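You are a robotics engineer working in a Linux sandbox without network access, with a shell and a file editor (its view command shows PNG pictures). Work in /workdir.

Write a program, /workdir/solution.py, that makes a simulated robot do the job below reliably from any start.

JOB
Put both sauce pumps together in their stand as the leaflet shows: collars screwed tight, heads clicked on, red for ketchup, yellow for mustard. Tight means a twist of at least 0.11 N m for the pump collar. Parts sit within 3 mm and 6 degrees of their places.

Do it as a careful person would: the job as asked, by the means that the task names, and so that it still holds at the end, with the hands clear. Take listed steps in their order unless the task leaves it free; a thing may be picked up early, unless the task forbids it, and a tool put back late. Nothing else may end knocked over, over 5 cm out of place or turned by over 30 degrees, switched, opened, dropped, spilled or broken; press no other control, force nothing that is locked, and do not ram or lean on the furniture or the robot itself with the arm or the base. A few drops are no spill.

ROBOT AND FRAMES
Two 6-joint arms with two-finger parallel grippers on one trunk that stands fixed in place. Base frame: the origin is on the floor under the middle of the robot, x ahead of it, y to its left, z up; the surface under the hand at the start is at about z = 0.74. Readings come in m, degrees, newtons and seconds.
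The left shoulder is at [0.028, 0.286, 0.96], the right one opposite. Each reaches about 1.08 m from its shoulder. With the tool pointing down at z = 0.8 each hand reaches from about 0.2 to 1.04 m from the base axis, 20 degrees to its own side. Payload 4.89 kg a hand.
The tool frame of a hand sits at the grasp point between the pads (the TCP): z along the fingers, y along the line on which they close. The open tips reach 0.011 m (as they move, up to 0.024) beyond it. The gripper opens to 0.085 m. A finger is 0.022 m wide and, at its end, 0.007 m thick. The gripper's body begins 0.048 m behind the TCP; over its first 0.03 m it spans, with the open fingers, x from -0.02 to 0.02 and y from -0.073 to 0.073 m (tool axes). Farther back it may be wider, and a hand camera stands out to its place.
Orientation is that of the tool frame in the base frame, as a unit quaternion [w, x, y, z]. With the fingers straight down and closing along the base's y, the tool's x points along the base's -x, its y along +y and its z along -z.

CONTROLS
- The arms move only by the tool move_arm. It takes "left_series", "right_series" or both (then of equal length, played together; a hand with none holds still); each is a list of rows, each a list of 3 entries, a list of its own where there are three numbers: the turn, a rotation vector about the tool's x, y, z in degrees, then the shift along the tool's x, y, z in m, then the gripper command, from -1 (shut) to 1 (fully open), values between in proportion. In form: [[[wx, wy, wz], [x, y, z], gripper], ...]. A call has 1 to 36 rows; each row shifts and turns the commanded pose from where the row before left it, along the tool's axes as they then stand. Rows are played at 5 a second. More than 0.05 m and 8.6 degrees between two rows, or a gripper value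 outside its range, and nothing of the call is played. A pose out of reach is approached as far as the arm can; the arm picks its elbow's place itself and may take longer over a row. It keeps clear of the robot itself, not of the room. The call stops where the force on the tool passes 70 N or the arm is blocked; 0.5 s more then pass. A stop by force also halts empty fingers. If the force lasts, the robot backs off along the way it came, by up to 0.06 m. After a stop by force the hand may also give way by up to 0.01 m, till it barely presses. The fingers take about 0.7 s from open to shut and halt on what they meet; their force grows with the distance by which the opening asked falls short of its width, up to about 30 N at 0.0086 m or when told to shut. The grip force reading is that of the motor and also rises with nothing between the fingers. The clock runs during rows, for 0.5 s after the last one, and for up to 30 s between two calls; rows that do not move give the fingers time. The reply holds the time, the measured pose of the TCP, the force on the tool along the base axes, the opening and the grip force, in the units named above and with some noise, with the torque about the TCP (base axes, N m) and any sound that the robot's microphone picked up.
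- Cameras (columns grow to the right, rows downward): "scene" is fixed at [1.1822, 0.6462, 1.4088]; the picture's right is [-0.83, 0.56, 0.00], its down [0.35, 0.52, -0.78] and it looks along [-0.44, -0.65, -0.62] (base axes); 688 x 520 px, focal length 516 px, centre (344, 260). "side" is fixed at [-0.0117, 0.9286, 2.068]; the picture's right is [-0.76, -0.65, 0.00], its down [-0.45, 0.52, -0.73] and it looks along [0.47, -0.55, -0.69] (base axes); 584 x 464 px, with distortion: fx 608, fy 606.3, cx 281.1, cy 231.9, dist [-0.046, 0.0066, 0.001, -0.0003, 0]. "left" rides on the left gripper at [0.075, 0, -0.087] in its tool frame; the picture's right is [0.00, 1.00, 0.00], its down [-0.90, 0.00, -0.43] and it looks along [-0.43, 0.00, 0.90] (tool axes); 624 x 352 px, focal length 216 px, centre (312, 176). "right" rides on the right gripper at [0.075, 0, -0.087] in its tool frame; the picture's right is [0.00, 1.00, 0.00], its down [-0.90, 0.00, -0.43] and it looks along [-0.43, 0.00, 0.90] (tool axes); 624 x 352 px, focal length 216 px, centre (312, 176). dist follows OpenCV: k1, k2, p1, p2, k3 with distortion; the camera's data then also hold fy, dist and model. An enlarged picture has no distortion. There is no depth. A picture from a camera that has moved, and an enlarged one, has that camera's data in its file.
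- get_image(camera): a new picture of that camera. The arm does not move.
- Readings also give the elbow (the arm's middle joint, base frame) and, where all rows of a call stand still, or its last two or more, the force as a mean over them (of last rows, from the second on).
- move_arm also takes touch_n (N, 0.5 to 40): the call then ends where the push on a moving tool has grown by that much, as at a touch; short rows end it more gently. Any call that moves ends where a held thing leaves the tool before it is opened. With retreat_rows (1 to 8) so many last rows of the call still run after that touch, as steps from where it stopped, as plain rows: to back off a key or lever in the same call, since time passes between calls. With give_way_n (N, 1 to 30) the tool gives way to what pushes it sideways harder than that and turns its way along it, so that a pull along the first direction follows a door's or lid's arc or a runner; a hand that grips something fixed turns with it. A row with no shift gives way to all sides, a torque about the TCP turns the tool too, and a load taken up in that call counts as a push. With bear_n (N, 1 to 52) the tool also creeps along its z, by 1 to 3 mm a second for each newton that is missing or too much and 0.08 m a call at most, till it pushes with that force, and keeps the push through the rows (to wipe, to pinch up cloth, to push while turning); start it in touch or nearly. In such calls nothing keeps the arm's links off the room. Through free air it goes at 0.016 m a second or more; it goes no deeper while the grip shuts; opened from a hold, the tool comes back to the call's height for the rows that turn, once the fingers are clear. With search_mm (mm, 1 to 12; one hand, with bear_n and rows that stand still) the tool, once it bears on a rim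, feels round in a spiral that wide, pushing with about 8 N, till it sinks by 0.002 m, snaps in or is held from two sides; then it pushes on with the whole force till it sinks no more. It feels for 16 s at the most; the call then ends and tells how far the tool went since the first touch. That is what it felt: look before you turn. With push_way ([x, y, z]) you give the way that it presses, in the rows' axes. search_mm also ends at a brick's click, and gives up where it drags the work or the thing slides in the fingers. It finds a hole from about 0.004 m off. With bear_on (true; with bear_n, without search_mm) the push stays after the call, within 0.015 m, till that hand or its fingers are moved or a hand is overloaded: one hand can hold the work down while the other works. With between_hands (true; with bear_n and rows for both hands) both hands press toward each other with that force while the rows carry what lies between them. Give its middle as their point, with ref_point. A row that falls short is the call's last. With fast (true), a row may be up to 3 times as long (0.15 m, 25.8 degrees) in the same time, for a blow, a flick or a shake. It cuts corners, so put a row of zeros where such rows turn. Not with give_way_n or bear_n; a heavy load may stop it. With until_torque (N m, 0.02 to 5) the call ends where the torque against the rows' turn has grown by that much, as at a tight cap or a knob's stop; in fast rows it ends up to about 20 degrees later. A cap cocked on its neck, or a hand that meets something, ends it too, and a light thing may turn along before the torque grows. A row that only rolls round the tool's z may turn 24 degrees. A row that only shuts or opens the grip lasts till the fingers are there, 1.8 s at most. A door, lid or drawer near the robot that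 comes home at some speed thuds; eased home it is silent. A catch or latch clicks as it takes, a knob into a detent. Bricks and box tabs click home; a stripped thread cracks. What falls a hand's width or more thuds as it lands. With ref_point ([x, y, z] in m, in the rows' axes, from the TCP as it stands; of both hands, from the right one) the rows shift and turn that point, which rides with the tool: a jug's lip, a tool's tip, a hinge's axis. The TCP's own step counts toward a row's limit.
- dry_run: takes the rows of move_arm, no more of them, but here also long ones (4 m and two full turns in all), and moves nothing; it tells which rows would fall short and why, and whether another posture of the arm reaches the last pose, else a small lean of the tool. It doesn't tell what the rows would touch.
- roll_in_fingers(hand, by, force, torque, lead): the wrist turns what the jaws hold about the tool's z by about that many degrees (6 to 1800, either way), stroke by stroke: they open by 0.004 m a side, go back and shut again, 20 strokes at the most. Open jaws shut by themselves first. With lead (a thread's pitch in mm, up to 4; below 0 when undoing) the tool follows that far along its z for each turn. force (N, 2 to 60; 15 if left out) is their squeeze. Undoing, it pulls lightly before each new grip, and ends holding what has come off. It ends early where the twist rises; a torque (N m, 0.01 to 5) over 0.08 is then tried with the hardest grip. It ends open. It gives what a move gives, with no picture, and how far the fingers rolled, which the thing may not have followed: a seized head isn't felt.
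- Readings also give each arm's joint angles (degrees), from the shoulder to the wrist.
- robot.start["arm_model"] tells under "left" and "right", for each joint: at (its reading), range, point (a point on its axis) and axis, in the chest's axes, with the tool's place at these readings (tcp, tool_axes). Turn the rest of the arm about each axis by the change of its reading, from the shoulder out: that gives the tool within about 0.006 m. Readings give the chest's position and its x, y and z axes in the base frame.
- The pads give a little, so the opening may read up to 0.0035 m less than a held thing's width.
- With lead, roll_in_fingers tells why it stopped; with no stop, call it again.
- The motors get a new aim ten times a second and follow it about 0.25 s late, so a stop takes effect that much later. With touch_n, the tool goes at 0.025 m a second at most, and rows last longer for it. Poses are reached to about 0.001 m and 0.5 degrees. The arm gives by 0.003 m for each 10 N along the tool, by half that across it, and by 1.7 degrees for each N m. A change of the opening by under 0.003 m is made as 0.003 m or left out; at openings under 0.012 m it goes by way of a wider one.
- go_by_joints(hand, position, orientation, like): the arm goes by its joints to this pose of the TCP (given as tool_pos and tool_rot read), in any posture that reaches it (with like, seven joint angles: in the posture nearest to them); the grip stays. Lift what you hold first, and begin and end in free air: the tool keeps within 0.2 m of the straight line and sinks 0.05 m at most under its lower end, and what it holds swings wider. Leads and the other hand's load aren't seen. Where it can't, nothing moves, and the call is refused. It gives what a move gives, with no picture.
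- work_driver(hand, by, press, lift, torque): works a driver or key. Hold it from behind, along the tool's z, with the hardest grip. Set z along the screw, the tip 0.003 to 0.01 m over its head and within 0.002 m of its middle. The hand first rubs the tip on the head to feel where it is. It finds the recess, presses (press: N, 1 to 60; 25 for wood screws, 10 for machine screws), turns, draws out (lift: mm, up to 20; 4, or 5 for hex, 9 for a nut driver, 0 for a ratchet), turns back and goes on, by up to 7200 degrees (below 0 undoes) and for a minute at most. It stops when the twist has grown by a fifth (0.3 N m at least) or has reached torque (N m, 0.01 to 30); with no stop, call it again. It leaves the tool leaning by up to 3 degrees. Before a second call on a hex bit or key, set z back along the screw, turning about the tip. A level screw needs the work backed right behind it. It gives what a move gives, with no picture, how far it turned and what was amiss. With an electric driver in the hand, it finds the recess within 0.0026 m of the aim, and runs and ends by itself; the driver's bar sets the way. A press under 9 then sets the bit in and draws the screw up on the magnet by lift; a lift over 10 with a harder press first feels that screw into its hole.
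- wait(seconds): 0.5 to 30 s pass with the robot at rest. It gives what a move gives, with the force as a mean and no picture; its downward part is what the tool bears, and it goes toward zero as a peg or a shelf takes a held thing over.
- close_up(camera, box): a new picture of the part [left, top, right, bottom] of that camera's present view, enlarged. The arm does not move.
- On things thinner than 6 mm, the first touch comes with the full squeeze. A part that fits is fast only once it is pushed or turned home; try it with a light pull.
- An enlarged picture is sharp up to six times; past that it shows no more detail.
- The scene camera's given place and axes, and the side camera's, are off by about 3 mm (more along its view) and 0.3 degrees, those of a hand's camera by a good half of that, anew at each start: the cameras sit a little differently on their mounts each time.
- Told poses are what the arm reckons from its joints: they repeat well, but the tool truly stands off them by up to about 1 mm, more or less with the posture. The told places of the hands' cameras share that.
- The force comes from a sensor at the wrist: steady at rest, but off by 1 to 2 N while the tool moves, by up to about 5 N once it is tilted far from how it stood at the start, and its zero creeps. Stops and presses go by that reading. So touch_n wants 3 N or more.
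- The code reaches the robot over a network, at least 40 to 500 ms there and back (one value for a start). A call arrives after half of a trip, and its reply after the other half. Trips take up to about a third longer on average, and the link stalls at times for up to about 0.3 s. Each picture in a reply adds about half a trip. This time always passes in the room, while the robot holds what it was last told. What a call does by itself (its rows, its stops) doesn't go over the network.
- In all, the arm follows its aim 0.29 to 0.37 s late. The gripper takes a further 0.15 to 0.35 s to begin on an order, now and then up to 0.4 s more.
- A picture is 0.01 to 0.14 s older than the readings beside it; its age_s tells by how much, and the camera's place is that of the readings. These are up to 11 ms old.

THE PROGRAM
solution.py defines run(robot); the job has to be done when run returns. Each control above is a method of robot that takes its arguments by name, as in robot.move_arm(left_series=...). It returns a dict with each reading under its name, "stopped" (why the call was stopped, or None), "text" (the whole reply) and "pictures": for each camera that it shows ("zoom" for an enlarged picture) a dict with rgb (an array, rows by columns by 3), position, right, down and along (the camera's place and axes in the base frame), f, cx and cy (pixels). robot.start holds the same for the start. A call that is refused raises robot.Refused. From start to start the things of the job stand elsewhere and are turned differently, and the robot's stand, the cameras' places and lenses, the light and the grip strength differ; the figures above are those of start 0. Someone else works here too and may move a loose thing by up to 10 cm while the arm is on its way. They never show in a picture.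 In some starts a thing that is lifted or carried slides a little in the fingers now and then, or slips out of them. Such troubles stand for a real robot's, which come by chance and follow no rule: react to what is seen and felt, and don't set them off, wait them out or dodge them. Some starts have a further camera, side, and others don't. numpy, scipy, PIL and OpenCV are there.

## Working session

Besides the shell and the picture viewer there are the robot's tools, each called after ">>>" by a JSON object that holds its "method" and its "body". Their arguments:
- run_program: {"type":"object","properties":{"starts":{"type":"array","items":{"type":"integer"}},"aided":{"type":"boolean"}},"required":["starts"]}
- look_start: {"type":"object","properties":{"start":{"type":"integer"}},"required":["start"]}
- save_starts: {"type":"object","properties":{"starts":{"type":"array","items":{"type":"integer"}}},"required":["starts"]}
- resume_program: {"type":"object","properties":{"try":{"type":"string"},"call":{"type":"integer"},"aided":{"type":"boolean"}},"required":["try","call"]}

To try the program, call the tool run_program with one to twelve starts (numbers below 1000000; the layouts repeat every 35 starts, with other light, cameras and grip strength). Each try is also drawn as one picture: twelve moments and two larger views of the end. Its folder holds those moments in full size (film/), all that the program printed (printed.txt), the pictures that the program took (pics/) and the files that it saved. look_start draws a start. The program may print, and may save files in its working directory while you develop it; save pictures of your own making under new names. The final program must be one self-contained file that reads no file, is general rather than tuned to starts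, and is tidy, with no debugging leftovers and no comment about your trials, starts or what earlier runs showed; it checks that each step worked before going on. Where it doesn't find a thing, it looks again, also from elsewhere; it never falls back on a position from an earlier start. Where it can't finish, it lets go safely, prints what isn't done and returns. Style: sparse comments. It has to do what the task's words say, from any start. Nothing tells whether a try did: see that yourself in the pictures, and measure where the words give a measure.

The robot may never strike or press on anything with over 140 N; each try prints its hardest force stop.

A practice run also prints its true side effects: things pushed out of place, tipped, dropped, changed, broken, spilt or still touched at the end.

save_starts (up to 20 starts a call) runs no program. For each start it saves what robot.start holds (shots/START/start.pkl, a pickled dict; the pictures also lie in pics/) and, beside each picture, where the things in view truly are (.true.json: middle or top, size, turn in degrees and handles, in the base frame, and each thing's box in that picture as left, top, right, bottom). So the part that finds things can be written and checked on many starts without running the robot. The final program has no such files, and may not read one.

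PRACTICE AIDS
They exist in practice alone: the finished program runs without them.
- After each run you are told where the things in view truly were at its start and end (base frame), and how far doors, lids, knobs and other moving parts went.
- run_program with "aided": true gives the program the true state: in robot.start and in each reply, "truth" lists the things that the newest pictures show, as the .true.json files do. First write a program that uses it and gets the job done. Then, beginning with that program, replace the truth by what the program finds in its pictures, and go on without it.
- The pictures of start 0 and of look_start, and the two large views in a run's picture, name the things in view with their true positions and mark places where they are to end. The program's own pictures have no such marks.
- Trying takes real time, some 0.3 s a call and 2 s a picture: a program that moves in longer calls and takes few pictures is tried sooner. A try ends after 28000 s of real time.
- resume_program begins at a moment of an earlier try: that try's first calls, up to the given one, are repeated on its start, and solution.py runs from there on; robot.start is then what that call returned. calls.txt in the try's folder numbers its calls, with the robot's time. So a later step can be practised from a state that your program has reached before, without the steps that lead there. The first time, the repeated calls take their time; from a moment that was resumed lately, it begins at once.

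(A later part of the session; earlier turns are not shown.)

View /tmp/m.png

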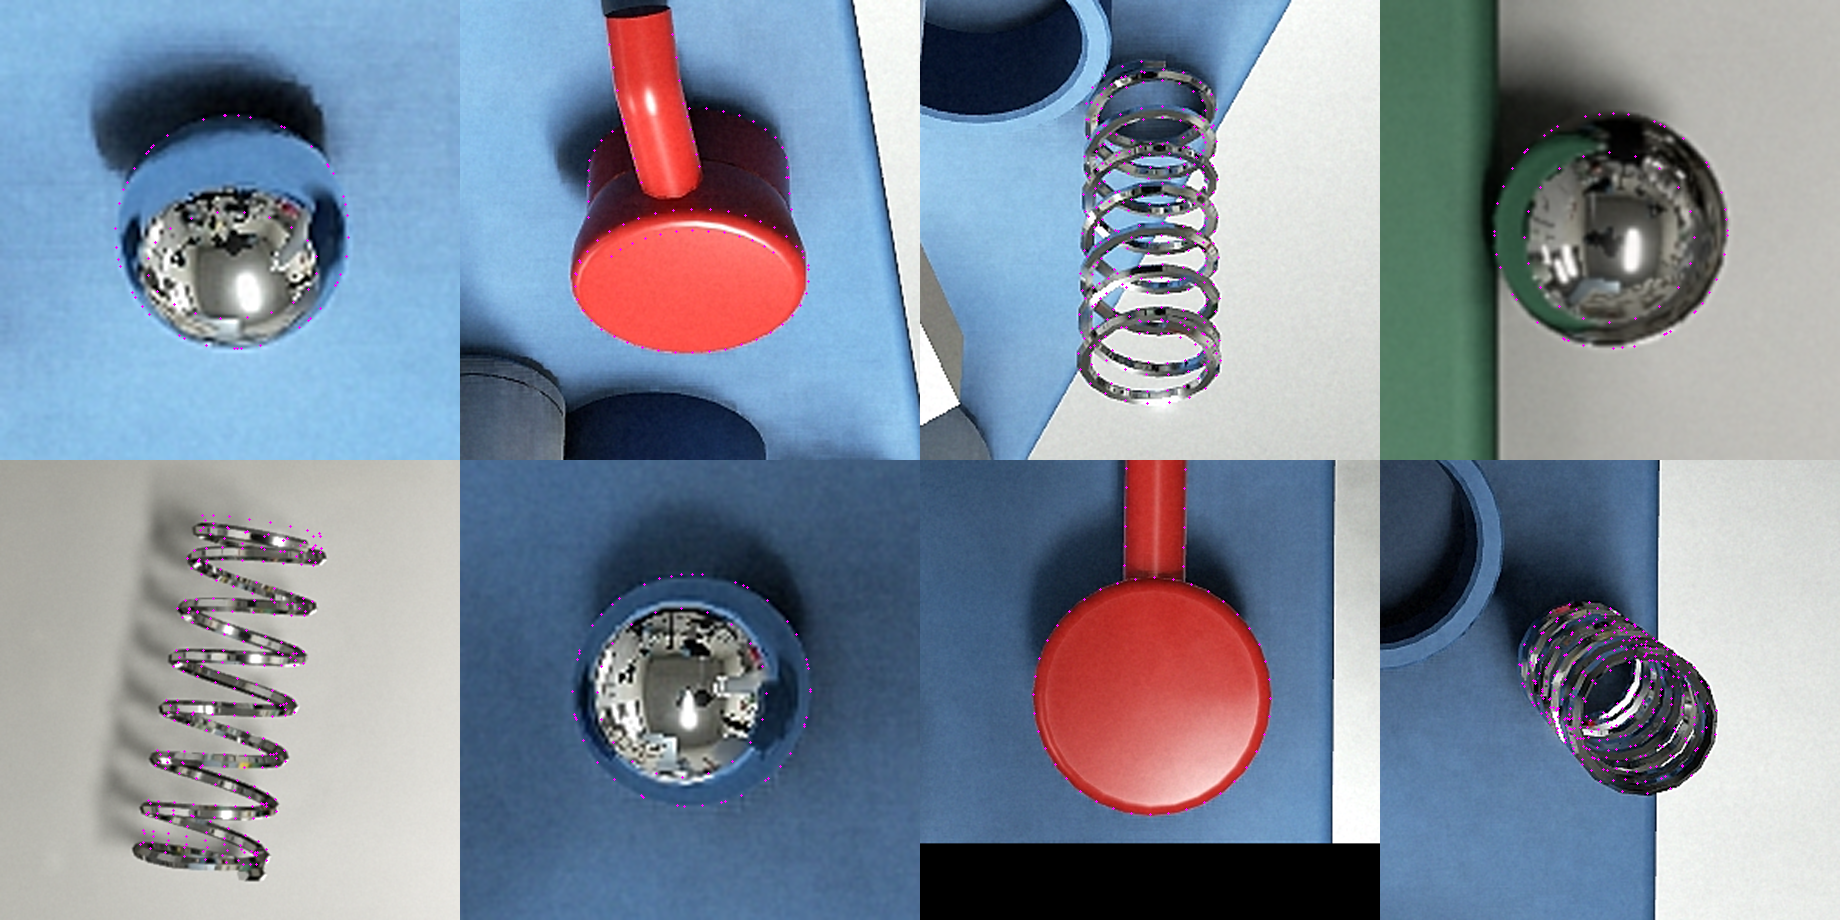

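```bash
cd /workdir && ls -la src dev && cat src/a_head.py src/b_arm.py
```

```text
dev:
total 84
drwxr-xr-x 2 agent agent 4096 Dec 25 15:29 .
drwxr-xr-x 9 agent agent 4096 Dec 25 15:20 ..
-rw-r--r-- 1 agent agent 4275 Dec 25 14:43 base0.py
-rw-r--r-- 1 agent agent 4085 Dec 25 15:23 collect1.py
-rw-r--r-- 1 agent agent 1134 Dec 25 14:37 e1.py
-rw-r--r-- 1 agent agent 1448 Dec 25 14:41 e2.py
-rw-r--r-- 1 agent agent 2122 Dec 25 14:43 e3.py
-rw-r--r-- 1 agent agent 1592 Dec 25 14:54 e3h.py
-rw-r--r-- 1 agent agent  773 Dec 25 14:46 e4.py
-rw-r--r-- 1 agent agent  712 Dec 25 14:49 e5.py
-rw-r--r-- 1 agent agent 1073 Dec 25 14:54 e6.py
-rw-r--r-- 1 agent agent 1604 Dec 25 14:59 e7.py
-rw-r--r-- 1 agent agent 1716 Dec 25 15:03 e8.py
-rw-r--r-- 1 agent agent 2371 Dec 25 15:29 e9.py
-rwxr-xr-x 1 agent agent   93 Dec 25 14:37 mk.sh
-rw-r--r-- 1 agent agent  630 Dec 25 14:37 mont.py
-rw-r--r-- 1 agent agent 3289 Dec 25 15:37 off.py
-rw-r--r-- 1 agent agent  800 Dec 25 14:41 rect.py
-rw-r--r-- 1 agent agent  502 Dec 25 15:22 sheet.py
-rw-r--r-- 1 agent agent  313 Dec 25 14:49 sidev.py

src:
total 52
drwxr-xr-x 2 agent agent  4096 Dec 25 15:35 .
drwxr-xr-x 9 agent agent  4096 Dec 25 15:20 ..
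-rw-r--r-- 1 agent agent  2379 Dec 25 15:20 a_head.py
-rw-r--r-- 1 agent agent  2754 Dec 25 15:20 b_arm.py
-rw-r--r-- 1 agent agent  9401 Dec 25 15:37 c_shapes.py
-rw-r--r-- 1 agent agent  8486 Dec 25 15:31 d_see.py
-rw-r--r-- 1 agent agent 10015 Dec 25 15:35 e_find.py
"""Assembles two sauce pumps in their stand, using the hand cameras and the wrist force sensors."""
import cv2
import numpy as np
from scipy.spatial.transform import Rotation

MM = 0.001
TABLE = 0.74
EX, EY, UP = np.eye(3)
SIDE = {'left': 1, 'right': -1}
OTHER = {'left': 'right', 'right': 'left'}


class Trouble(Exception):
    pass


# ---------------------------------------------------------------- poses

def unit(v):
    v = np.asarray(v, float)
    return v / np.maximum(np.linalg.norm(v, axis=-1, keepdims=True), 1e-12)


def dot(a, b):
    return np.sum(a * b, axis=-1)


def heading(degrees):
    a = np.radians(degrees)
    return np.stack([np.cos(a), np.sin(a), np.zeros_like(a)], -1)


def bearing(v):
    return np.degrees(np.arctan2(v[..., 1], v[..., 0]))


def wrap(degrees, period=360):
    return (degrees + period / 2) % period - period / 2


def angle(a, b):
    return np.degrees(np.arccos(np.clip(dot(unit(a), unit(b)), -1, 1)))


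def pose(position=(0, 0, 0), turn=(0, 0, 0)):
    """A 4x4 pose from a position and a rotation vector in degrees."""
    T = np.eye(4)
    T[:3, :3] = Rotation.from_rotvec(turn, degrees=True).as_matrix()
    T[:3, 3] = position
    return T


def frame(position, z, x):
    """The pose whose z axis is z and whose x axis comes nearest to x."""
    z = unit(z)
    x = unit(x - z * (z @ x))
    T = np.eye(4)
    T[:3] = np.stack([x, np.cross(z, x), z, position], 1)
    return T


def inverse(T):
    return np.linalg.inv(T)


def apply(T, points):
    return points @ np.swapaxes(T[..., :3, :3], -1, -2) + T[..., None, :3, 3]


def at(T, x=0.0, y=0.0, z=0.0):
    return T[..., :3, :] @ np.array([x, y, z, 1.0])


def shifted(T, shift):
    T = T.copy()
    T[..., :3, 3] += shift
    return T


def turned(T, point, turn):
    """T turned about a point by a rotation vector, both in the base frame."""
    return pose(point, turn) @ shifted(T, -np.asarray(point))


def turn_between(A, B):
    return Rotation.from_matrix(A[:3, :3].T @ B[:3, :3]).as_rotvec(degrees=True)


def line(A, B, step=0.04, turn=8.0):
    """Poses on the straight way from A to B, without A."""
    shift, rotvec = B[:3, 3] - A[:3, 3], turn_between(A, B)
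    n = int(max(1, np.ceil(np.linalg.norm(shift) / step), np.ceil(np.linalg.norm(rotvec) / turn)))
    return [shifted(A @ pose(turn=rotvec * k / n), shift * k / n) for k in range(1, n + 1)]


# ---------------------------------------------------------------- the arms

UPPER_ARM, FOREARM, ARM_OFFSET, WRIST, HAND = 0.425, 0.3922, 0.1337, 0.1, 0.242
JOINT_LOW = np.array([-120, -60, 14, -55, 12, -170])
JOINT_HIGH = np.array([120, 100, 150, 262, 168, 170])


def shoulder(hand):
    return np.array([0.06, 0.42 * SIDE[hand], 0.96])


def joints_for(hand, T):
    """Joint angles for tool poses, and by how many degrees they stay within the safe range."""
    side, x, z = SIDE[hand], T[..., :3, 0], T[..., :3, 2]
    wrist = T[..., :3, 3] - HAND * z - shoulder(hand)
    radius = np.hypot(wrist[..., 0], wrist[..., 1])
    pan = bearing(wrist) + side * np.degrees(np.arcsin(np.minimum(ARM_OFFSET / radius, 1)))
    out, across = heading(pan), heading(pan + 90)
    link = unit(np.cross(z, across))
    far, high = dot(wrist - WRIST * link, out), (wrist - WRIST * link)[..., 2]
    bend = (far ** 2 + high ** 2 - UPPER_ARM ** 2 - FOREARM ** 2) / (2 * UPPER_ARM * FOREARM)
    elbow = np.arccos(np.clip(bend, -1, 1))
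    lift = np.arctan2(far, high) - np.arctan2(FOREARM * np.sin(elbow), UPPER_ARM + FOREARM * np.cos(elbow))
    pitch = np.arctan2(link[..., 2], dot(link, out))
    swing = np.pi / 2 + side * np.arcsin(np.clip(dot(z, across), -1, 1))
    roll = side * np.arctan2(dot(np.cross(link, x), z), -dot(link, x))
    q = np.degrees(np.stack([-side * np.radians(pan), lift, elbow, lift + elbow + pitch, swing, roll], -1))
    return q, np.minimum(q - JOINT_LOW, JOINT_HIGH - q).min(-1)


def arm_at(hand, q):
    """Tool poses for joint angles, and the corners of the arm from the shoulder to the gripper."""
    side = SIDE[hand]
    out, across = heading(-side * q[..., 0]), heading(90 - side * q[..., 0])
    _, lift, elbow, wrist, swing, roll = np.moveaxis(np.radians(q)[..., None], -2, 0)
    pitch, swing, roll = wrist - lift - elbow, side * (swing - np.pi / 2), side * roll
    first = shoulder(hand) + UPPER_ARM * (np.sin(lift) * out + np.cos(lift) * UP)
    second = first + FOREARM * (np.sin(lift + elbow) * out + np.cos(lift + elbow) * UP)
    third = second - side * ARM_OFFSET * across
    link = np.cos(pitch) * out + np.sin(pitch) * UP
    z = np.cos(swing) * np.cross(across, link) + np.sin(swing) * across
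    x = -np.cos(roll) * link + np.sin(roll) * np.cross(z, link)
    fourth = third + WRIST * link
    T = np.zeros(q.shape[:-1] + (4, 4))
    T[..., :3, :] = np.stack([x, np.cross(z, x), z, fourth + HAND * z], -1)
    T[..., 3, 3] = 1
    corners = [shoulder(hand) + 0 * z, first, second, third, fourth, fourth + 0.1 * z]
    return T, np.stack(corners, -2)


def fingertip(gap):
    """How far the fingers reach beyond the TCP at this opening."""
    return -0.0329 + np.sqrt(0.0572 ** 2 - (gap / 2 - 0.0054) ** 2)
```

```bash
cd /workdir && cat src/c_shapes.py
```

```text
# ---------------------------------------------------------------- shapes (given in mm)

class Tube:
    def __init__(self, inner, outer, z0, z1, T=np.eye(4)):
        self.inner, self.outer, self.half = inner * MM, outer * MM, (z1 - z0) * MM / 2
        self.T = T @ pose((0, 0, (z0 + z1) * MM / 2))
        self.reach = np.hypot(self.outer, self.half)

    def distance(self, p):
        r = np.hypot(p[..., 0], p[..., 1])
        a = np.maximum(r - self.outer, self.inner - r) if self.inner else r - self.outer
        b = np.abs(p[..., 2]) - self.half
        return np.hypot(np.maximum(a, 0), np.maximum(b, 0)) + np.minimum(np.maximum(a, b), 0)

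    def blocks(self, p, way, slack):
        ends = (np.array([[-1], [1]]) * (self.half - slack) - p[:, 2]) / (way[:, 2] + 1e-12)
        t0, t1 = np.maximum(ends.min(0), 0), np.minimum(ends.max(0), 1)
        nearest = -dot(p[:, :2], way[:, :2]) / (dot(way[:, :2], way[:, :2]) + 1e-12)
        t = np.stack([t0, t1, np.clip(nearest, t0, t1)])
        r = np.hypot(p[:, 0] + t * way[:, 0], p[:, 1] + t * way[:, 1])
        hollow = self.inner + slack if self.inner else 0
        return (t0 < t1) & (r.min(0) < self.outer - slack) & (r.max(0) > hollow)


class Box:
    def __init__(self, x, y, z, T=np.eye(4)):
        low, high = np.sort(np.array([x, y, z]) * MM).T
        self.half = (high - low) / 2
        self.T = T @ pose((low + high) / 2)
        self.reach = np.linalg.norm(self.half)

    def distance(self, p):
        q = np.abs(p) - self.half
        return np.linalg.norm(np.maximum(q, 0), axis=-1) + np.minimum(q.max(-1), 0)

    def blocks(self, p, way, slack):
        ends = (np.array([-1, 1])[:, None, None] * (self.half - slack) - p) / (way + 1e-12)
        return np.maximum(ends.min(0).max(1), 0) < np.minimum(ends.max(0).min(1), 1)

    def skin(self, step):
        """Points on the faces."""
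        axes = [np.linspace(-h, h, int(np.ceil(2 * h / step)) + 1) for h in self.half]
        p = np.stack(np.meshgrid(*axes), -1).reshape(-1, 3)
        return apply(self.T, p[self.distance(p) > -1e-9])


# An edge sample is a row: point, tangent, radius, weight. With a radius it stands for the outline of a
# round body about that point, which depends on where the camera is.

def edges(points, tangents, radius=0.0, weight=1.0):
    out = np.zeros((len(points), 8))
    out[:, :3], out[:, 3:6], out[:, 6], out[:, 7] = points * MM, unit(tangents), radius * MM, weight
    return out


def outline(points, tangents, radius, weight=1.0):
    return np.vstack([edges(points, tangents, radius * side, weight) for side in (1, -1)])


def circle(r, z, weight=1.0, x=0.0, y=0.0):
    n = int(np.clip(2.5 * r, 20, 64))
    a = np.arange(n) * 360 / n
    return edges(r * heading(a) + (x, y, z), heading(a + 90), 0, weight * r * 2.5 / n)


def stroke(a, b, radius=0.0, weight=1.0, step=2.5):
    a, b = np.array(a, float), np.array(b, float)
    n = max(2, int(np.linalg.norm(b - a) / step))
    points = a + (b - a) * (np.arange(n)[:, None] + 0.5) / n
    if np.any(radius):
        return outline(points, b - a, np.linspace(*np.broadcast_to(radius, 2), n), weight)
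    return edges(points, b - a, 0, weight)


def wall(radius, z0, z1, weight=1.0):
    return stroke((0, 0, z0), (0, 0, z1), radius, weight)


def polygon(corners, weight=1.0, step=2.5):
    return np.vstack([stroke(a, b, 0, weight, step) for a, b in zip(corners, np.roll(corners, 1, 0))])


def rectangle(x, y, z, weight=1.0, step=8.0):
    return polygon(np.array([(x, y, z), (-x, y, z), (-x, -y, z), (x, -y, z)]), weight, step)


def hexagon(z):
    return 22.5 * heading(30 + 60 * np.arange(6)) + (0, 0, z)


HANDED = int(os.environ.get('HANDED', 1))
def coil():
    turns = np.linspace(0, 8, 153)
    points = 9.15 * heading(HANDED * 360 * turns) + np.outer(np.interp(turns, (0, 0.9, 7.1, 8), (0.8, 2, 48, 49.2)), UP)
    return outline(points, np.gradient(points, axis=0), 0.85, 0.5)


def sphere(r):
    k = np.arange(24)
    z = (k + 0.5) / 24
    return outline(np.tile((0.0, 0.0, r), (24, 1)), np.sqrt(1 - z * z)[:, None] * heading(137.5 * k) + np.outer(z, UP), r)


class Shape:
    def __init__(self, solids, lines, height, marks=()):
        self.solids, self.edges, self.height = solids, np.vstack(lines), height * MM
        self.marks = np.array(marks, float).reshape(-1, 3) * MM


def around(r, z, n=8):
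    return list(r * heading(np.arange(n) * 360 / n) + (0, 0, z))


def board(side):
    rings = [(-20.5, -69.5, 11.5, 14.7, 16), (-20.5, 0.5, 12, 15.3, 23), (-20.5, 75.5, 16, 19.3, 26), (-95.5, -74.5, 4.5, 8, 15)]
    solids = [Tube(inner, outer, 8, top, pose((x * MM, side * y * MM, 0))) for x, y, inner, outer, top in rings]
    rims = [circle(r, top, 1, x, side * y) for x, y, inner, outer, top in rings for r in (inner, outer)]
    return Shape([Box((-139.5, 139.5), (-121.5, 121.5), (0, 8)), *solids], [rectangle(139.5, 121.5, 8, 2), *rims], 8,
                 around(100, 8, 12))


def leaflet():
    page = pose(turn=(0, 30, 0))
    lines = [((0, -w, h), (0, w, h)) for w, h in ((208, 0), (198, 10), (198, 99))]
    lines += [((0, y, 0), (0, y, 150)) for y in (-208, 208)] + [((0, -193, h), (0, -63, h)) for h in (18, 88)]
    lines += [((0, y, 18), (0, y, 88)) for y in (-193, -63)]
    return Shape([Box((0, 100), (-215, 215), (0, 310), page)], [stroke(*apply(page, np.array(l)), step=8) for l in lines], 0)


SPOUT = frame((0, 0, 14.5 * MM), EX, UP)
WELLS = {'red': -58, 'yellow': 58}
SHAPES = {
    'jar': Shape([Tube(40.5, 44, 0, 85), Tube(0, 44, 0, 3)],
                 [circle(44, 85), circle(40.5, 85), circle(44, 1, 0.5), circle(40.5, 3, 0.3), wall(44, 2, 84, 0.7)], 85),
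    'cover': Shape([Tube(14.8, 40, 0, 6), Tube(14.8, 46, 6, 10), Tube(14.8, 21.5, 10, 22)],
                   [circle(45.85, 10), circle(45.9, 6.4, 0.5), circle(21.4, 22), circle(21.5, 10.4, 0.7),
                    circle(16.5, 22), wall(21.45, 11, 21, 0.5)], 22),
    'barrel': Shape([Tube(0, 14.3, 0, 85), Tube(11, 20.5, 85, 94), Tube(11, 14.3, 94, 106)],
                    [circle(14, 106), circle(12.25, 106), circle(14.3, 1, 0.7), wall(14.3, 2, 84, 0.8),
                     wall(14.5, 95, 105, 0.5), polygon(hexagon(94)), polygon(hexagon(85), 0.7),
                     *(stroke(a, b, 0, 0.7) for a, b in zip(hexagon(85), hexagon(94)))], 106),
    'ball': Shape([Tube(0, 7, 2, 14)], [sphere(8), circle(5.8, 11, 2)], 16),
    'spring': Shape([Tube(8.4, 10, 0, 50)], [coil()], 50),
    'plunger': Shape([Tube(0, 10.5, 0, 14), Tube(0, 5, 14, 78)],
                     [circle(10.5, 14), circle(10.5, 0.5), wall(10.5, 1, 13), wall(5, 15, 77), circle(5, 78, 1.5)], 78,
                     around(10.5, 7) + around(8, 14)),
    'collar': Shape([Tube(5.7, 19.5, 0, 17)], [circle(19.6, 17), circle(19.6, 0), wall(19.8, 1, 16), circle(7.2, 17)], 17,
                    around(13, 17) + around(19.5, 8)),
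    'head': Shape([Tube(0, 15, 0, 14), Tube(0, 16.9, 14, 22), Tube(0, 4.25, 15, 44, SPOUT)],
                  [outline(15.4 * heading(np.arange(40) * 9) + (0, 0, 20.5), heading(np.arange(40) * 9 + 90), 1.5),
                   circle(15, 0), wall(15, 1, 10), wall((15, 16.9), 10, 20),
                   stroke((17, 0, 14.5), (34, 0, 14.5), 4.25, 1.5), stroke((35, 0, 14), (43, 0, 8.5), 4.25, 1.5)], 22,
                  around(10, 22) + around(15, 6) + [(22, 0, 18.7), (27, 0, 18.7), (32, 0, 18.7)]),
    'stand': Shape([Box((-122, 122), (-64, 64), (0, 2)), *(Tube(45.5, 49, 0, 50, pose((x * MM, 0, 0))) for x in WELLS.values())],
                   [rectangle(122, 64, 2, 1.5), *(circle(r, 50, 1, x) for x in WELLS.values() for r in (45.5, 49))], 50),
    'left board': board(1), 'right board': board(-1), 'leaflet': leaflet(),
}


def gripper_boxes(gap):
    tip, half = fingertip(gap) / MM, gap / MM / 2
    boxes = []
    for s in (1, -1):
        boxes += [Box((-11, 11), (s * half, s * (half + 7.5)), (tip - 38, tip - 2)),
                  Box((-9, 9), (s * half, s * (half + 7.5)), (tip - 2, tip)),
                  Box((-7, 7), (s * (half + 7.5), s * (half + 13)), (tip - 40, tip - 6)),
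                  Box((-14, 14), (s * half, s * (half + 32)), (tip - 56, tip - 38))]
    wide = max(half + 33, 66)
    return boxes + [Box((-20, 20), (-wide, wide), (-100, tip - 56)), Box((-38, 38), (-38, 38), (-145, -98)),
                    Box((-56, -20), (-18, 18), (-127, -82)), Box((20, 101), (-22, 22), (-125, -84))]


class Thing:
    def __init__(self, kind, T, colour=None, shape=None):
        self.kind, self.T, self.colour = kind, T, colour
        self.shape = shape or SHAPES[kind]
        self.score = 0.0

    @property
    def axis(self):
        return self.T[:3, 2]

    @property
    def middle(self):
        return at(self.T, z=self.shape.height / 2)

    def solids(self):
        return [(self.T @ s.T, s) for s in self.shape.solids]


def pads(gap):
    """The outline of the finger pads as the hand's own camera sees it."""
    tip, lines = fingertip(gap) / MM, []
    for side in (1, -1):
        inner, outer = side * gap / MM / 2, side * (gap / MM / 2 + 6.4)
        lines += [stroke((9.9, inner, tip - 0.9), (9.9, outer, tip - 0.9), weight=2, step=0.7),
                  stroke((7, inner, tip), (-7, inner, tip), step=1),
                  stroke((-11, inner, tip - 4), (-11, inner, tip - 30), step=1),
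                  stroke((11, outer, tip - 4), (11, outer, tip - 12), step=1)]
    return Shape([], lines, 0)
```

```bash
cd /workdir && cat src/d_see.py src/e_find.py
```

```text
# ---------------------------------------------------------------- seeing

MOUNT = frame((0.075, 0, -0.087), (-0.4314, 0, 0.9021), EY)


class View:
    """A hand camera's picture, with the camera's pose, the tool's pose and the picture's gradient tensor."""

    def __init__(self, picture, mount_error, gap):
        self.rgb = np.asarray(picture['rgb'], np.float32)
        camera = frame(picture['position'], picture['along'], np.array(picture['right']))
        self.eye, self.axes, self.tool = at(camera, *mount_error), camera[:3, :3].T, camera @ inverse(MOUNT)
        self.hand = [(self.tool @ box.T, box) for box in gripper_boxes(gap)[:-3]]
        self.f, self.centre = picture['f'], np.array([picture['cx'], picture['cy']]) - 0.5
        self.size = np.array(self.rgb.shape[1::-1])
        smooth = cv2.GaussianBlur(self.rgb, (0, 0), 0.8)
        gx, gy = (cv2.Scharr(smooth, -1, dx, 1 - dx) / 32 for dx in (1, 0))
        self.tensor = np.dstack([(gx * gx).mean(2), (gx * gy).mean(2), (gy * gy).mean(2)])
        self.noise = 1.5 + 2.5 * np.sqrt(np.percentile(self.tensor[..., 0] + self.tensor[..., 2], 40))

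    def project(self, points):
        local = (points - self.eye) @ self.axes.T
        depth = np.maximum(local[..., 2], 1e-6)
        return self.centre + self.f * local[..., :2] / depth[..., None], depth

    def shows(self, uv, margin=2):
        return np.all((uv > margin) & (uv < self.size - 1 - margin), -1)

    def hidden(self, points, solids, slack):
        out = np.zeros(len(points), bool)
        if len(points):
            middle = points.mean(0)
            spread, way = np.linalg.norm(points - middle, axis=1).max(), self.eye - middle
            for T, solid in solids:
                off = T[:3, 3] - middle
                if np.linalg.norm(off - way * np.clip(off @ way / (way @ way), 0, 1)) < spread + solid.reach:
                    out |= solid.blocks((points - T[:3, 3]) @ T[:3, :3], (self.eye - points) @ T[:3, :3], slack)
        return out


def sample(image, uv):
    uv = np.asarray(uv, np.float32)
    return cv2.remap(image, uv[..., 0], uv[..., 1], cv2.INTER_LINEAR, borderMode=cv2.BORDER_REPLICATE)


def contour(thing, view, others=(), stride=1):
    """The visible edge samples of a thing: points, pixels, picture normals, pixels per metre and weights."""
    rows = thing.shape.edges[::stride]
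    points, tangents, radius = apply(thing.T, rows[:, :3]), rows[:, 3:6] @ thing.T[:3, :3].T, rows[:, 6:7]
    ray = view.eye - points
    square = ray - tangents * dot(ray, tangents)[:, None]
    lean = np.abs(radius) / np.maximum(np.linalg.norm(square, axis=1, keepdims=True), 1e-9)
    points = points + radius * np.sqrt(np.maximum(1 - lean ** 2, 0)) * unit(np.cross(tangents, ray))
    points = points + np.abs(radius) * np.minimum(lean, 1) * unit(square)
    uv, depth = view.project(points)
    facing = np.linalg.norm(np.cross(tangents, unit(ray)), axis=1)
    keep = view.shows(uv) & (lean[:, 0] < 0.9) & (facing > 0.15)
    if thing.kind not in ('spring', 'ball'):
        keep[keep] = ~view.hidden(points[keep], thing.solids(), 0.0007)
    keep[keep] = ~view.hidden(points[keep], others, 0.0003)
    keep[keep] = ~view.hidden(points[keep], view.hand, -0.0008)
    points, uv, depth = points[keep], uv[keep], depth[keep]
    across = np.cross(points - view.eye, tangents[keep])
    across /= np.linalg.norm(across @ view.axes[:2].T, axis=1, keepdims=True) + 1e-12
    return points, uv, across @ view.axes[:2].T, across * (view.f / depth)[:, None], rows[keep, 7] * facing[keep]


class Evidence:
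    """The picture edges near a thing's outline in some views, as a function of a small move of the thing."""
    PEAKS = 5

    def __init__(self, thing, views, others, span, stride=1):
        self.middle = thing.middle
        parts = [self.gather(thing, view, others, span, stride) for view in views]
        parts = [p for p in parts if p] or [(np.zeros((1, 6)), *np.zeros((2, 1, self.PEAKS)), np.zeros(1))]
        self.slope, self.where, self.strength, self.weight = (np.concatenate(p).astype(np.float32) for p in zip(*parts))
        self.seen = self.weight.sum() * stride / thing.shape.edges[:, 7].sum()

    def gather(self, thing, view, others, span, stride):
        if not view.shows(view.project(self.middle)[0], -0.1 * view.f / np.linalg.norm(self.middle - view.eye)):
            return None
        points, uv, normal, gain, weight = contour(thing, view, others, stride)
        if len(points) < 3:
            return None
        n = int(span * np.linalg.norm(gain, axis=1).mean()) + 4
        steps = np.arange(-n, n + 1)
        t = sample(view.tensor, uv[:, None] + steps[:, None] * normal[:, None])
        nx, ny = normal.T[..., None]
        energy = np.maximum(t[..., 0] * nx * nx + 2 * t[..., 1] * nx * ny + t[..., 2] * ny * ny, 0)
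        aligned = (energy / (t[..., 0] + t[..., 2] + 1e-6)) ** 4
        size = np.sqrt(energy)
        a, b, c = size[:, :-2], size[:, 1:-1], size[:, 2:]
        nearby = cv2.dilate(size.astype(np.float32), np.ones((1, 7)))
        strength = (aligned * energy / (energy + view.noise ** 2 + 0.1 * nearby ** 2))[:, 1:-1] * ((b >= a) & (b > c))
        where = steps[1:-1] + np.clip(0.5 * (a - c) / (a - 2 * b + c - 1e-9), -0.5, 0.5)
        best = np.argsort(-strength, 1)[:, :self.PEAKS]
        slope = np.hstack([gain, np.cross(points - self.middle, gain) * np.pi / 180])
        return slope, np.take_along_axis(where, best, 1), np.take_along_axis(strength, best, 1), weight

    def tolerance(self, blur):
        return np.hypot(0.7, blur * np.linalg.norm(self.slope[:, :3], axis=1))[:, None]

    def scores(self, moves, blur):
        off = (self.where - (moves.astype(np.float32) @ self.slope.T)[..., None]) / self.tolerance(blur)
        return (self.strength * np.exp(-0.5 * off * off)).max(-1) @ self.weight / (self.weight.sum() + 1e-9)

    def climb(self, move, blur, centre, spread):
        """One reweighted least squares step, with a normal prior on the move."""
        tolerance = self.tolerance(blur)
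        pull = self.strength * np.exp(-0.5 * ((self.where - (self.slope @ move)[:, None]) / tolerance) ** 2)
        mass = (pull ** 2).sum(1) + 1e-9
        aim = (pull ** 2 * self.where).sum(1) / mass
        weight = 0.1 * self.weight * pull.max(1) / tolerance[:, 0] ** 2
        A = self.slope @ spread
        step = np.linalg.solve(A.T @ (A * weight[:, None]) + np.eye(A.shape[1]), A.T @ (weight * (aim - self.slope @ centre)))
        return centre + spread @ step


def freedom(shift, turn, axes=np.eye(3)):
    """How far a pose may be off, as a matrix: metres along and degrees about some axes."""
    out = np.zeros((6, 6))
    out[:3, :3], out[3:, 3:] = axes * np.asarray(shift), axes * np.asarray(turn)
    return out


def fit(thing, views, spread, others=(), tries=200, stride=1, rounds=3):
    """Moves the thing to where its edges agree best with the pictures, and scores it there."""
    rng = np.random.default_rng(0)
    size = np.linalg.norm(thing.shape.edges[:, :3] - (0, 0, thing.shape.height / 2), axis=1).mean()
    span = np.linalg.norm(spread[:3], axis=1).max() + 0.5 * size * np.radians(np.linalg.norm(spread[3:], axis=1).max())
    centre = np.zeros(6)
    for k in range(rounds):
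        seen = Evidence(thing, views, others, 2 * span, stride)
        blur = max(0.25 * span, 0.0001)
        starts = [np.zeros(6)]
        if tries and k == 0:
            moves = rng.normal(size=(tries, 6)) * rng.uniform(0.3, 1.2, (tries, 1)) @ spread.T
            starts += list(moves[np.argsort(-seen.scores(moves, blur))[:4]])
        for i, move in enumerate(starts):
            for b in np.geomspace(blur, 0.0001, 7):
                move = seen.climb(move, b, centre, spread)
            starts[i] = move
        move = starts[np.argmax(seen.scores(np.array(starts), 0.0002))]
        thing.T = shifted(turned(thing.T, seen.middle, move[3:]), move[:3])
        centre, span = centre - move, min(span, 0.002)
    thing.score, thing.seen = float(seen.scores(move[None], 0.0003)[0]), seen.seen
    return thing


def mount_error(picture, gap):
    """Where the camera sits off its told place, in its own axes, from the look of the open fingers."""
    view = View(picture, np.zeros(3), gap)
    view.hand = []
    fingers = Thing('pads', view.tool, shape=pads(gap))
    fit(fingers, [view], freedom((0.0015, 0.0015, 0.004), 0, view.axes.T), tries=1500)
    return view.axes @ (view.tool - fingers.T)[:3, 3], fingers.score


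# ---------------------------------------------------------------- finding things on the table

def rests(tilt, steps, spins=1):
    """Orientations with the axis at a tilt, for all ways round."""
    return [pose(turn=UP * 360 * k / steps) @ pose(turn=EY * tilt) @ pose(turn=UP * 360 * j / spins)
            for k in range(steps) for j in range(spins)]


BOARD_TOP = TABLE + 0.008
RESTS = {
    'left board': rests(0, 120), 'right board': rests(0, 120), 'stand': rests(0, 120)[:60], 'leaflet': rests(0, 180),
    'jar': rests(0, 1) + rests(9, 10), 'cover': rests(0, 1) + rests(6, 8),
    'barrel': rests(0, 24)[:4] + rests(86, 48, 4)[::2], 'ball': rests(0, 1),
    'spring': rests(0, 3) + rests(90, 36, 4)[:72], 'plunger': rests(0, 1) + rests(95, 60),
    'collar': rests(0, 1) + rests(18, 8), 'head': rests(0, 24) + rests(20, 6, 16) + rests(82, 18, 6),
}
FLAT = ('left board', 'right board', 'stand', 'leaflet')


def lowest(thing):
    rows = thing.shape.edges
    upward = (rows[:, 3:6] @ thing.T[:3, :3].T)[:, 2]
    return (apply(thing.T, rows[:, :3])[:, 2] - np.abs(rows[:, 6]) * np.sqrt(1 - np.minimum(upward ** 2, 1))).min()


def solids_of(things):
    return [solid for thing in things for solid in thing.solids()]


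def distance(points, solids, limit=0.03):
    """Signed distance from points to the nearest solid; what is beyond the limit counts as the limit."""
    flat = points.reshape(-1, 3)
    out = np.full(len(flat), limit)
    low, high = flat.min(0), flat.max(0)
    for T, solid in solids:
        if np.linalg.norm(T[:3, 3] - np.clip(T[:3, 3], low, high)) < solid.reach + limit:
            local = (flat - T[:3, 3]) @ T[:3, :3]
            near = np.flatnonzero(np.einsum('ij,ij->i', local, local) < (solid.reach + limit) ** 2)
            out[near] = np.minimum(out[near], solid.distance(local[near]))
    return out.reshape(points.shape[:-1])


def colours(points, views, others):
    """The colours in which points on a surface show in the views."""
    found = [np.zeros((0, 3))]
    for view in views:
        uv = view.project(points)[0]
        keep = view.shows(uv) & ~view.hidden(points, others, 0.001) & ~view.hidden(points, view.hand, -0.001)
        if keep.any():
            found.append(sample(view.rgb, uv[None, keep])[0])
    return np.vstack(found)


def shares(rgb):
    """Which part of these colours is red, yellow, blue, green and dark."""
    if not len(rgb):
        return dict.fromkeys(('red', 'yellow', 'blue', 'green', 'dark'), 0.0)
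    hue, saturation, value = cv2.cvtColor(np.float32(rgb[None]), cv2.COLOR_RGB2HSV)[0].T
    vivid = saturation * value > 12 + 0.2 * value
    out = {name: np.mean(vivid & (np.abs(wrap(hue - middle)) < width))
           for name, middle, width in (('red', 357, 22), ('yellow', 48, 22), ('blue', 212, 28), ('green', 145, 32))}
    return {**out, 'dark': np.mean(~vivid & (value < 130))}


def judge(thing, views, others):
    """The edge score, lowered where the colour is wrong or little of the thing was seen."""
    score = thing.score * thing.seen / (thing.seen + 0.15)
    if len(thing.shape.marks):
        share = shares(colours(apply(thing.T, thing.shape.marks), views, others + thing.solids()))
        if thing.kind in ('collar', 'plunger'):
            score *= min(1, 0.4 + share['dark'])
        else:
            thing.colour = max(('red', 'yellow') if thing.kind == 'head' else ('blue', 'green'), key=share.get)
            score *= min(1, 2 * share[thing.colour])
    return score


class Search:
    """Casts the picture edges of all views onto level planes, where edges that lie in a plane add up."""
    CELL, RISE, PAD = 0.002, 0.004, 130

    def __init__(self, views, low, high):
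        self.views, self.low = views, np.array(low)
        self.cells = np.ceil((np.array(high) - low) / self.CELL).astype(int)
        self.rays = [self.edge_rays(view) for view in views]
        self.planes = {}
        above = {'rgb': np.zeros((400, 400, 3)), 'position': UP * 10, 'along': -UP, 'right': EX, 'f': 4000, 'cx': 200, 'cy': 200}
        self.above = View(above, np.zeros(3), 0.085)
        self.above.hand = []

    @staticmethod
    def edge_rays(view):
        xx, xy, yy = np.moveaxis(view.tensor, -1, 0)
        turn, energy = 0.5 * np.arctan2(2 * xy, xx - yy), np.hypot(2 * xy, xx - yy)
        normal = np.dstack([np.cos(turn), np.sin(turn)])
        uv = np.dstack(np.meshgrid(*map(np.arange, view.size))).astype(np.float32)
        strength = energy / (energy + view.noise ** 2 + 0.1 * cv2.dilate(energy, np.ones((7, 7))))
        keep = (energy >= sample(energy, uv + normal)) & (energy > sample(energy, uv - normal)) & (strength > 0.35)
        rays = np.c_[(uv[keep] - view.centre) / view.f, np.ones(keep.sum())] @ view.axes
        across = np.cross(rays, np.c_[-normal[keep][:, 1], normal[keep][:, 0]] @ view.axes[:2])
        rays = rays / -np.minimum(rays[:, 2:], -0.2)
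        weight = strength[keep] * np.exp(2j * np.arctan2(across[:, 1], across[:, 0])) / view.f
        keep = ~view.hidden(view.eye + rays * (view.eye[2] - TABLE), view.hand, -0.002)
        return rays[keep], weight[keep]

    def explain(self, thing):
        """Takes the edges of a known thing out of the search."""
        solids = thing.solids()[1 if 'board' in thing.kind or thing.kind == 'stand' else 0:]
        for i, (view, (rays, weight)) in enumerate(zip(self.views, self.rays)):
            keep = ~view.hidden(view.eye + rays * (view.eye[2] - TABLE), solids, -0.0012)
            self.rays[i] = rays[keep], weight[keep]
        self.planes = {}

    def plane(self, level):
        if level not in self.planes:
            size = self.cells + 2 * self.PAD
            field, cover = np.zeros(size.prod(), complex), np.zeros(size, np.float32)
            for view, (rays, weight) in zip(self.views, self.rays):
                drop = view.eye[2] - TABLE - level * self.RISE
                cell = np.rint(((view.eye + rays * drop)[:, :2] - self.low) / self.CELL).astype(int) + self.PAD
                keep = np.all((cell >= 0) & (cell < size), 1)
                np.add.at(field, cell[keep] @ (size[1], 1), weight[keep] * drop / self.CELL)
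                corners = np.c_[(np.array([(0, 0), (1, 0), (1, 1), (0, 1)]) * view.size - view.centre) / view.f, np.ones(4)] @ view.axes
                corners = ((view.eye + corners * drop / -np.minimum(corners[:, 2:], -0.2))[:, :2] - self.low) / self.CELL
                cover += cv2.fillConvexPoly(np.zeros(size, np.uint8), np.int32(corners[:, ::-1] + self.PAD), 1)
            field = cv2.GaussianBlur(np.float32(np.dstack([field.real, field.imag]).reshape(*size, 2)), (0, 0), 0.75)
            field *= (2 / (cover + 0.7))[..., None]
            field *= 100 / np.maximum(np.hypot(field[..., 0], field[..., 1]), 1)[..., None]
            turns = np.arange(8) * np.pi / 4
            self.planes[level] = [np.int8(field[..., 0] * np.cos(a) + field[..., 1] * np.sin(a)) for a in turns]
        return self.planes[level]

    def match(self, thing):
        """The coarse score of a thing, as it is posed over the origin, for every cell."""
        points, _, _, across, weight = contour(thing, self.above)
        cells = np.rint(points[:, :2] / self.CELL).astype(int) + self.PAD
        levels = np.rint((points[:, 2] - TABLE) / self.RISE).astype(int)
        turns = np.rint(bearing(across) / 22.5).astype(int) % 8
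        total = np.zeros(self.cells, np.int16)
        picks = np.searchsorted(np.cumsum(weight), (np.arange(64) + 0.5) / 64 * weight.sum())
        for k in picks:
            (i, j), (n, m) = cells[k], self.cells
            total += self.plane(levels[k])[turns[k]][i:i + n, j:j + m]
        return total

    def guesses(self, kind, count):
        """The most likely poses of a kind of thing, for each way in which it may rest."""
        families = {}
        for turn in RESTS[kind]:
            thing = Thing(kind, turn)
            thing.T = shifted(turn, -thing.middle * (1, 1, 0) - UP * (0 if kind in FLAT else lowest(thing)))
            tilt = round(angle(thing.axis, UP))
            for floor in (TABLE,) if kind in FLAT or 0 < tilt < 45 else (TABLE, BOARD_TOP):
                T = shifted(thing.T, UP * floor)
                total = self.match(Thing(kind, T))
                best, which, poses = families.setdefault(tilt, (total.copy(), np.zeros(self.cells, np.int16), []))
                which[total > best] = len(poses)
                np.maximum(best, total, out=best)
                poses.append(T)
        out = []
        for best, which, poses in families.values():
            peaks = np.argwhere((best == cv2.dilate(best, np.ones((7, 7)))) & (best > 640))
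            for i, j in peaks[np.argsort(-best[tuple(peaks.T)])[:count]]:
                thing = Thing(kind, shifted(poses[which[i, j]], (*(self.low + self.CELL * np.array([i, j])), 0)))
                thing.coarse = best[i, j] / 6400
                out.append(thing)
        return out

    def find(self, kind, count, known, least=0.2):
        """Up to so many things of a kind that keep out of the known ones and of each other."""
        others, found = solids_of(known), []
        guesses = self.guesses(kind, count + (1 if kind in FLAT else 3))
        for thing in guesses:
            spread = freedom((0.003, 0.003, 0.001), (0, 0, 2)) if kind in FLAT else freedom(0.002, (5, 5, 5))
            fit(thing, self.views, spread, others, tries=100, stride=2, rounds=2)
            thing.score = judge(thing, self.views, others)
        self.tried = guesses
        for thing in sorted(guesses, key=lambda t: -t.score):
            body = apply(thing.T, thing.shape.edges[:, :3])
            apart = all(np.linalg.norm(thing.middle - t.middle) > 0.016 for t in found)
            inside = np.mean(distance(body, others + solids_of(found)) < -0.002)
            if len(found) < count and thing.score > least and apart and inside < 0.1:
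                found.append(thing)
        for thing in found:
            self.explain(thing)
        return found
```

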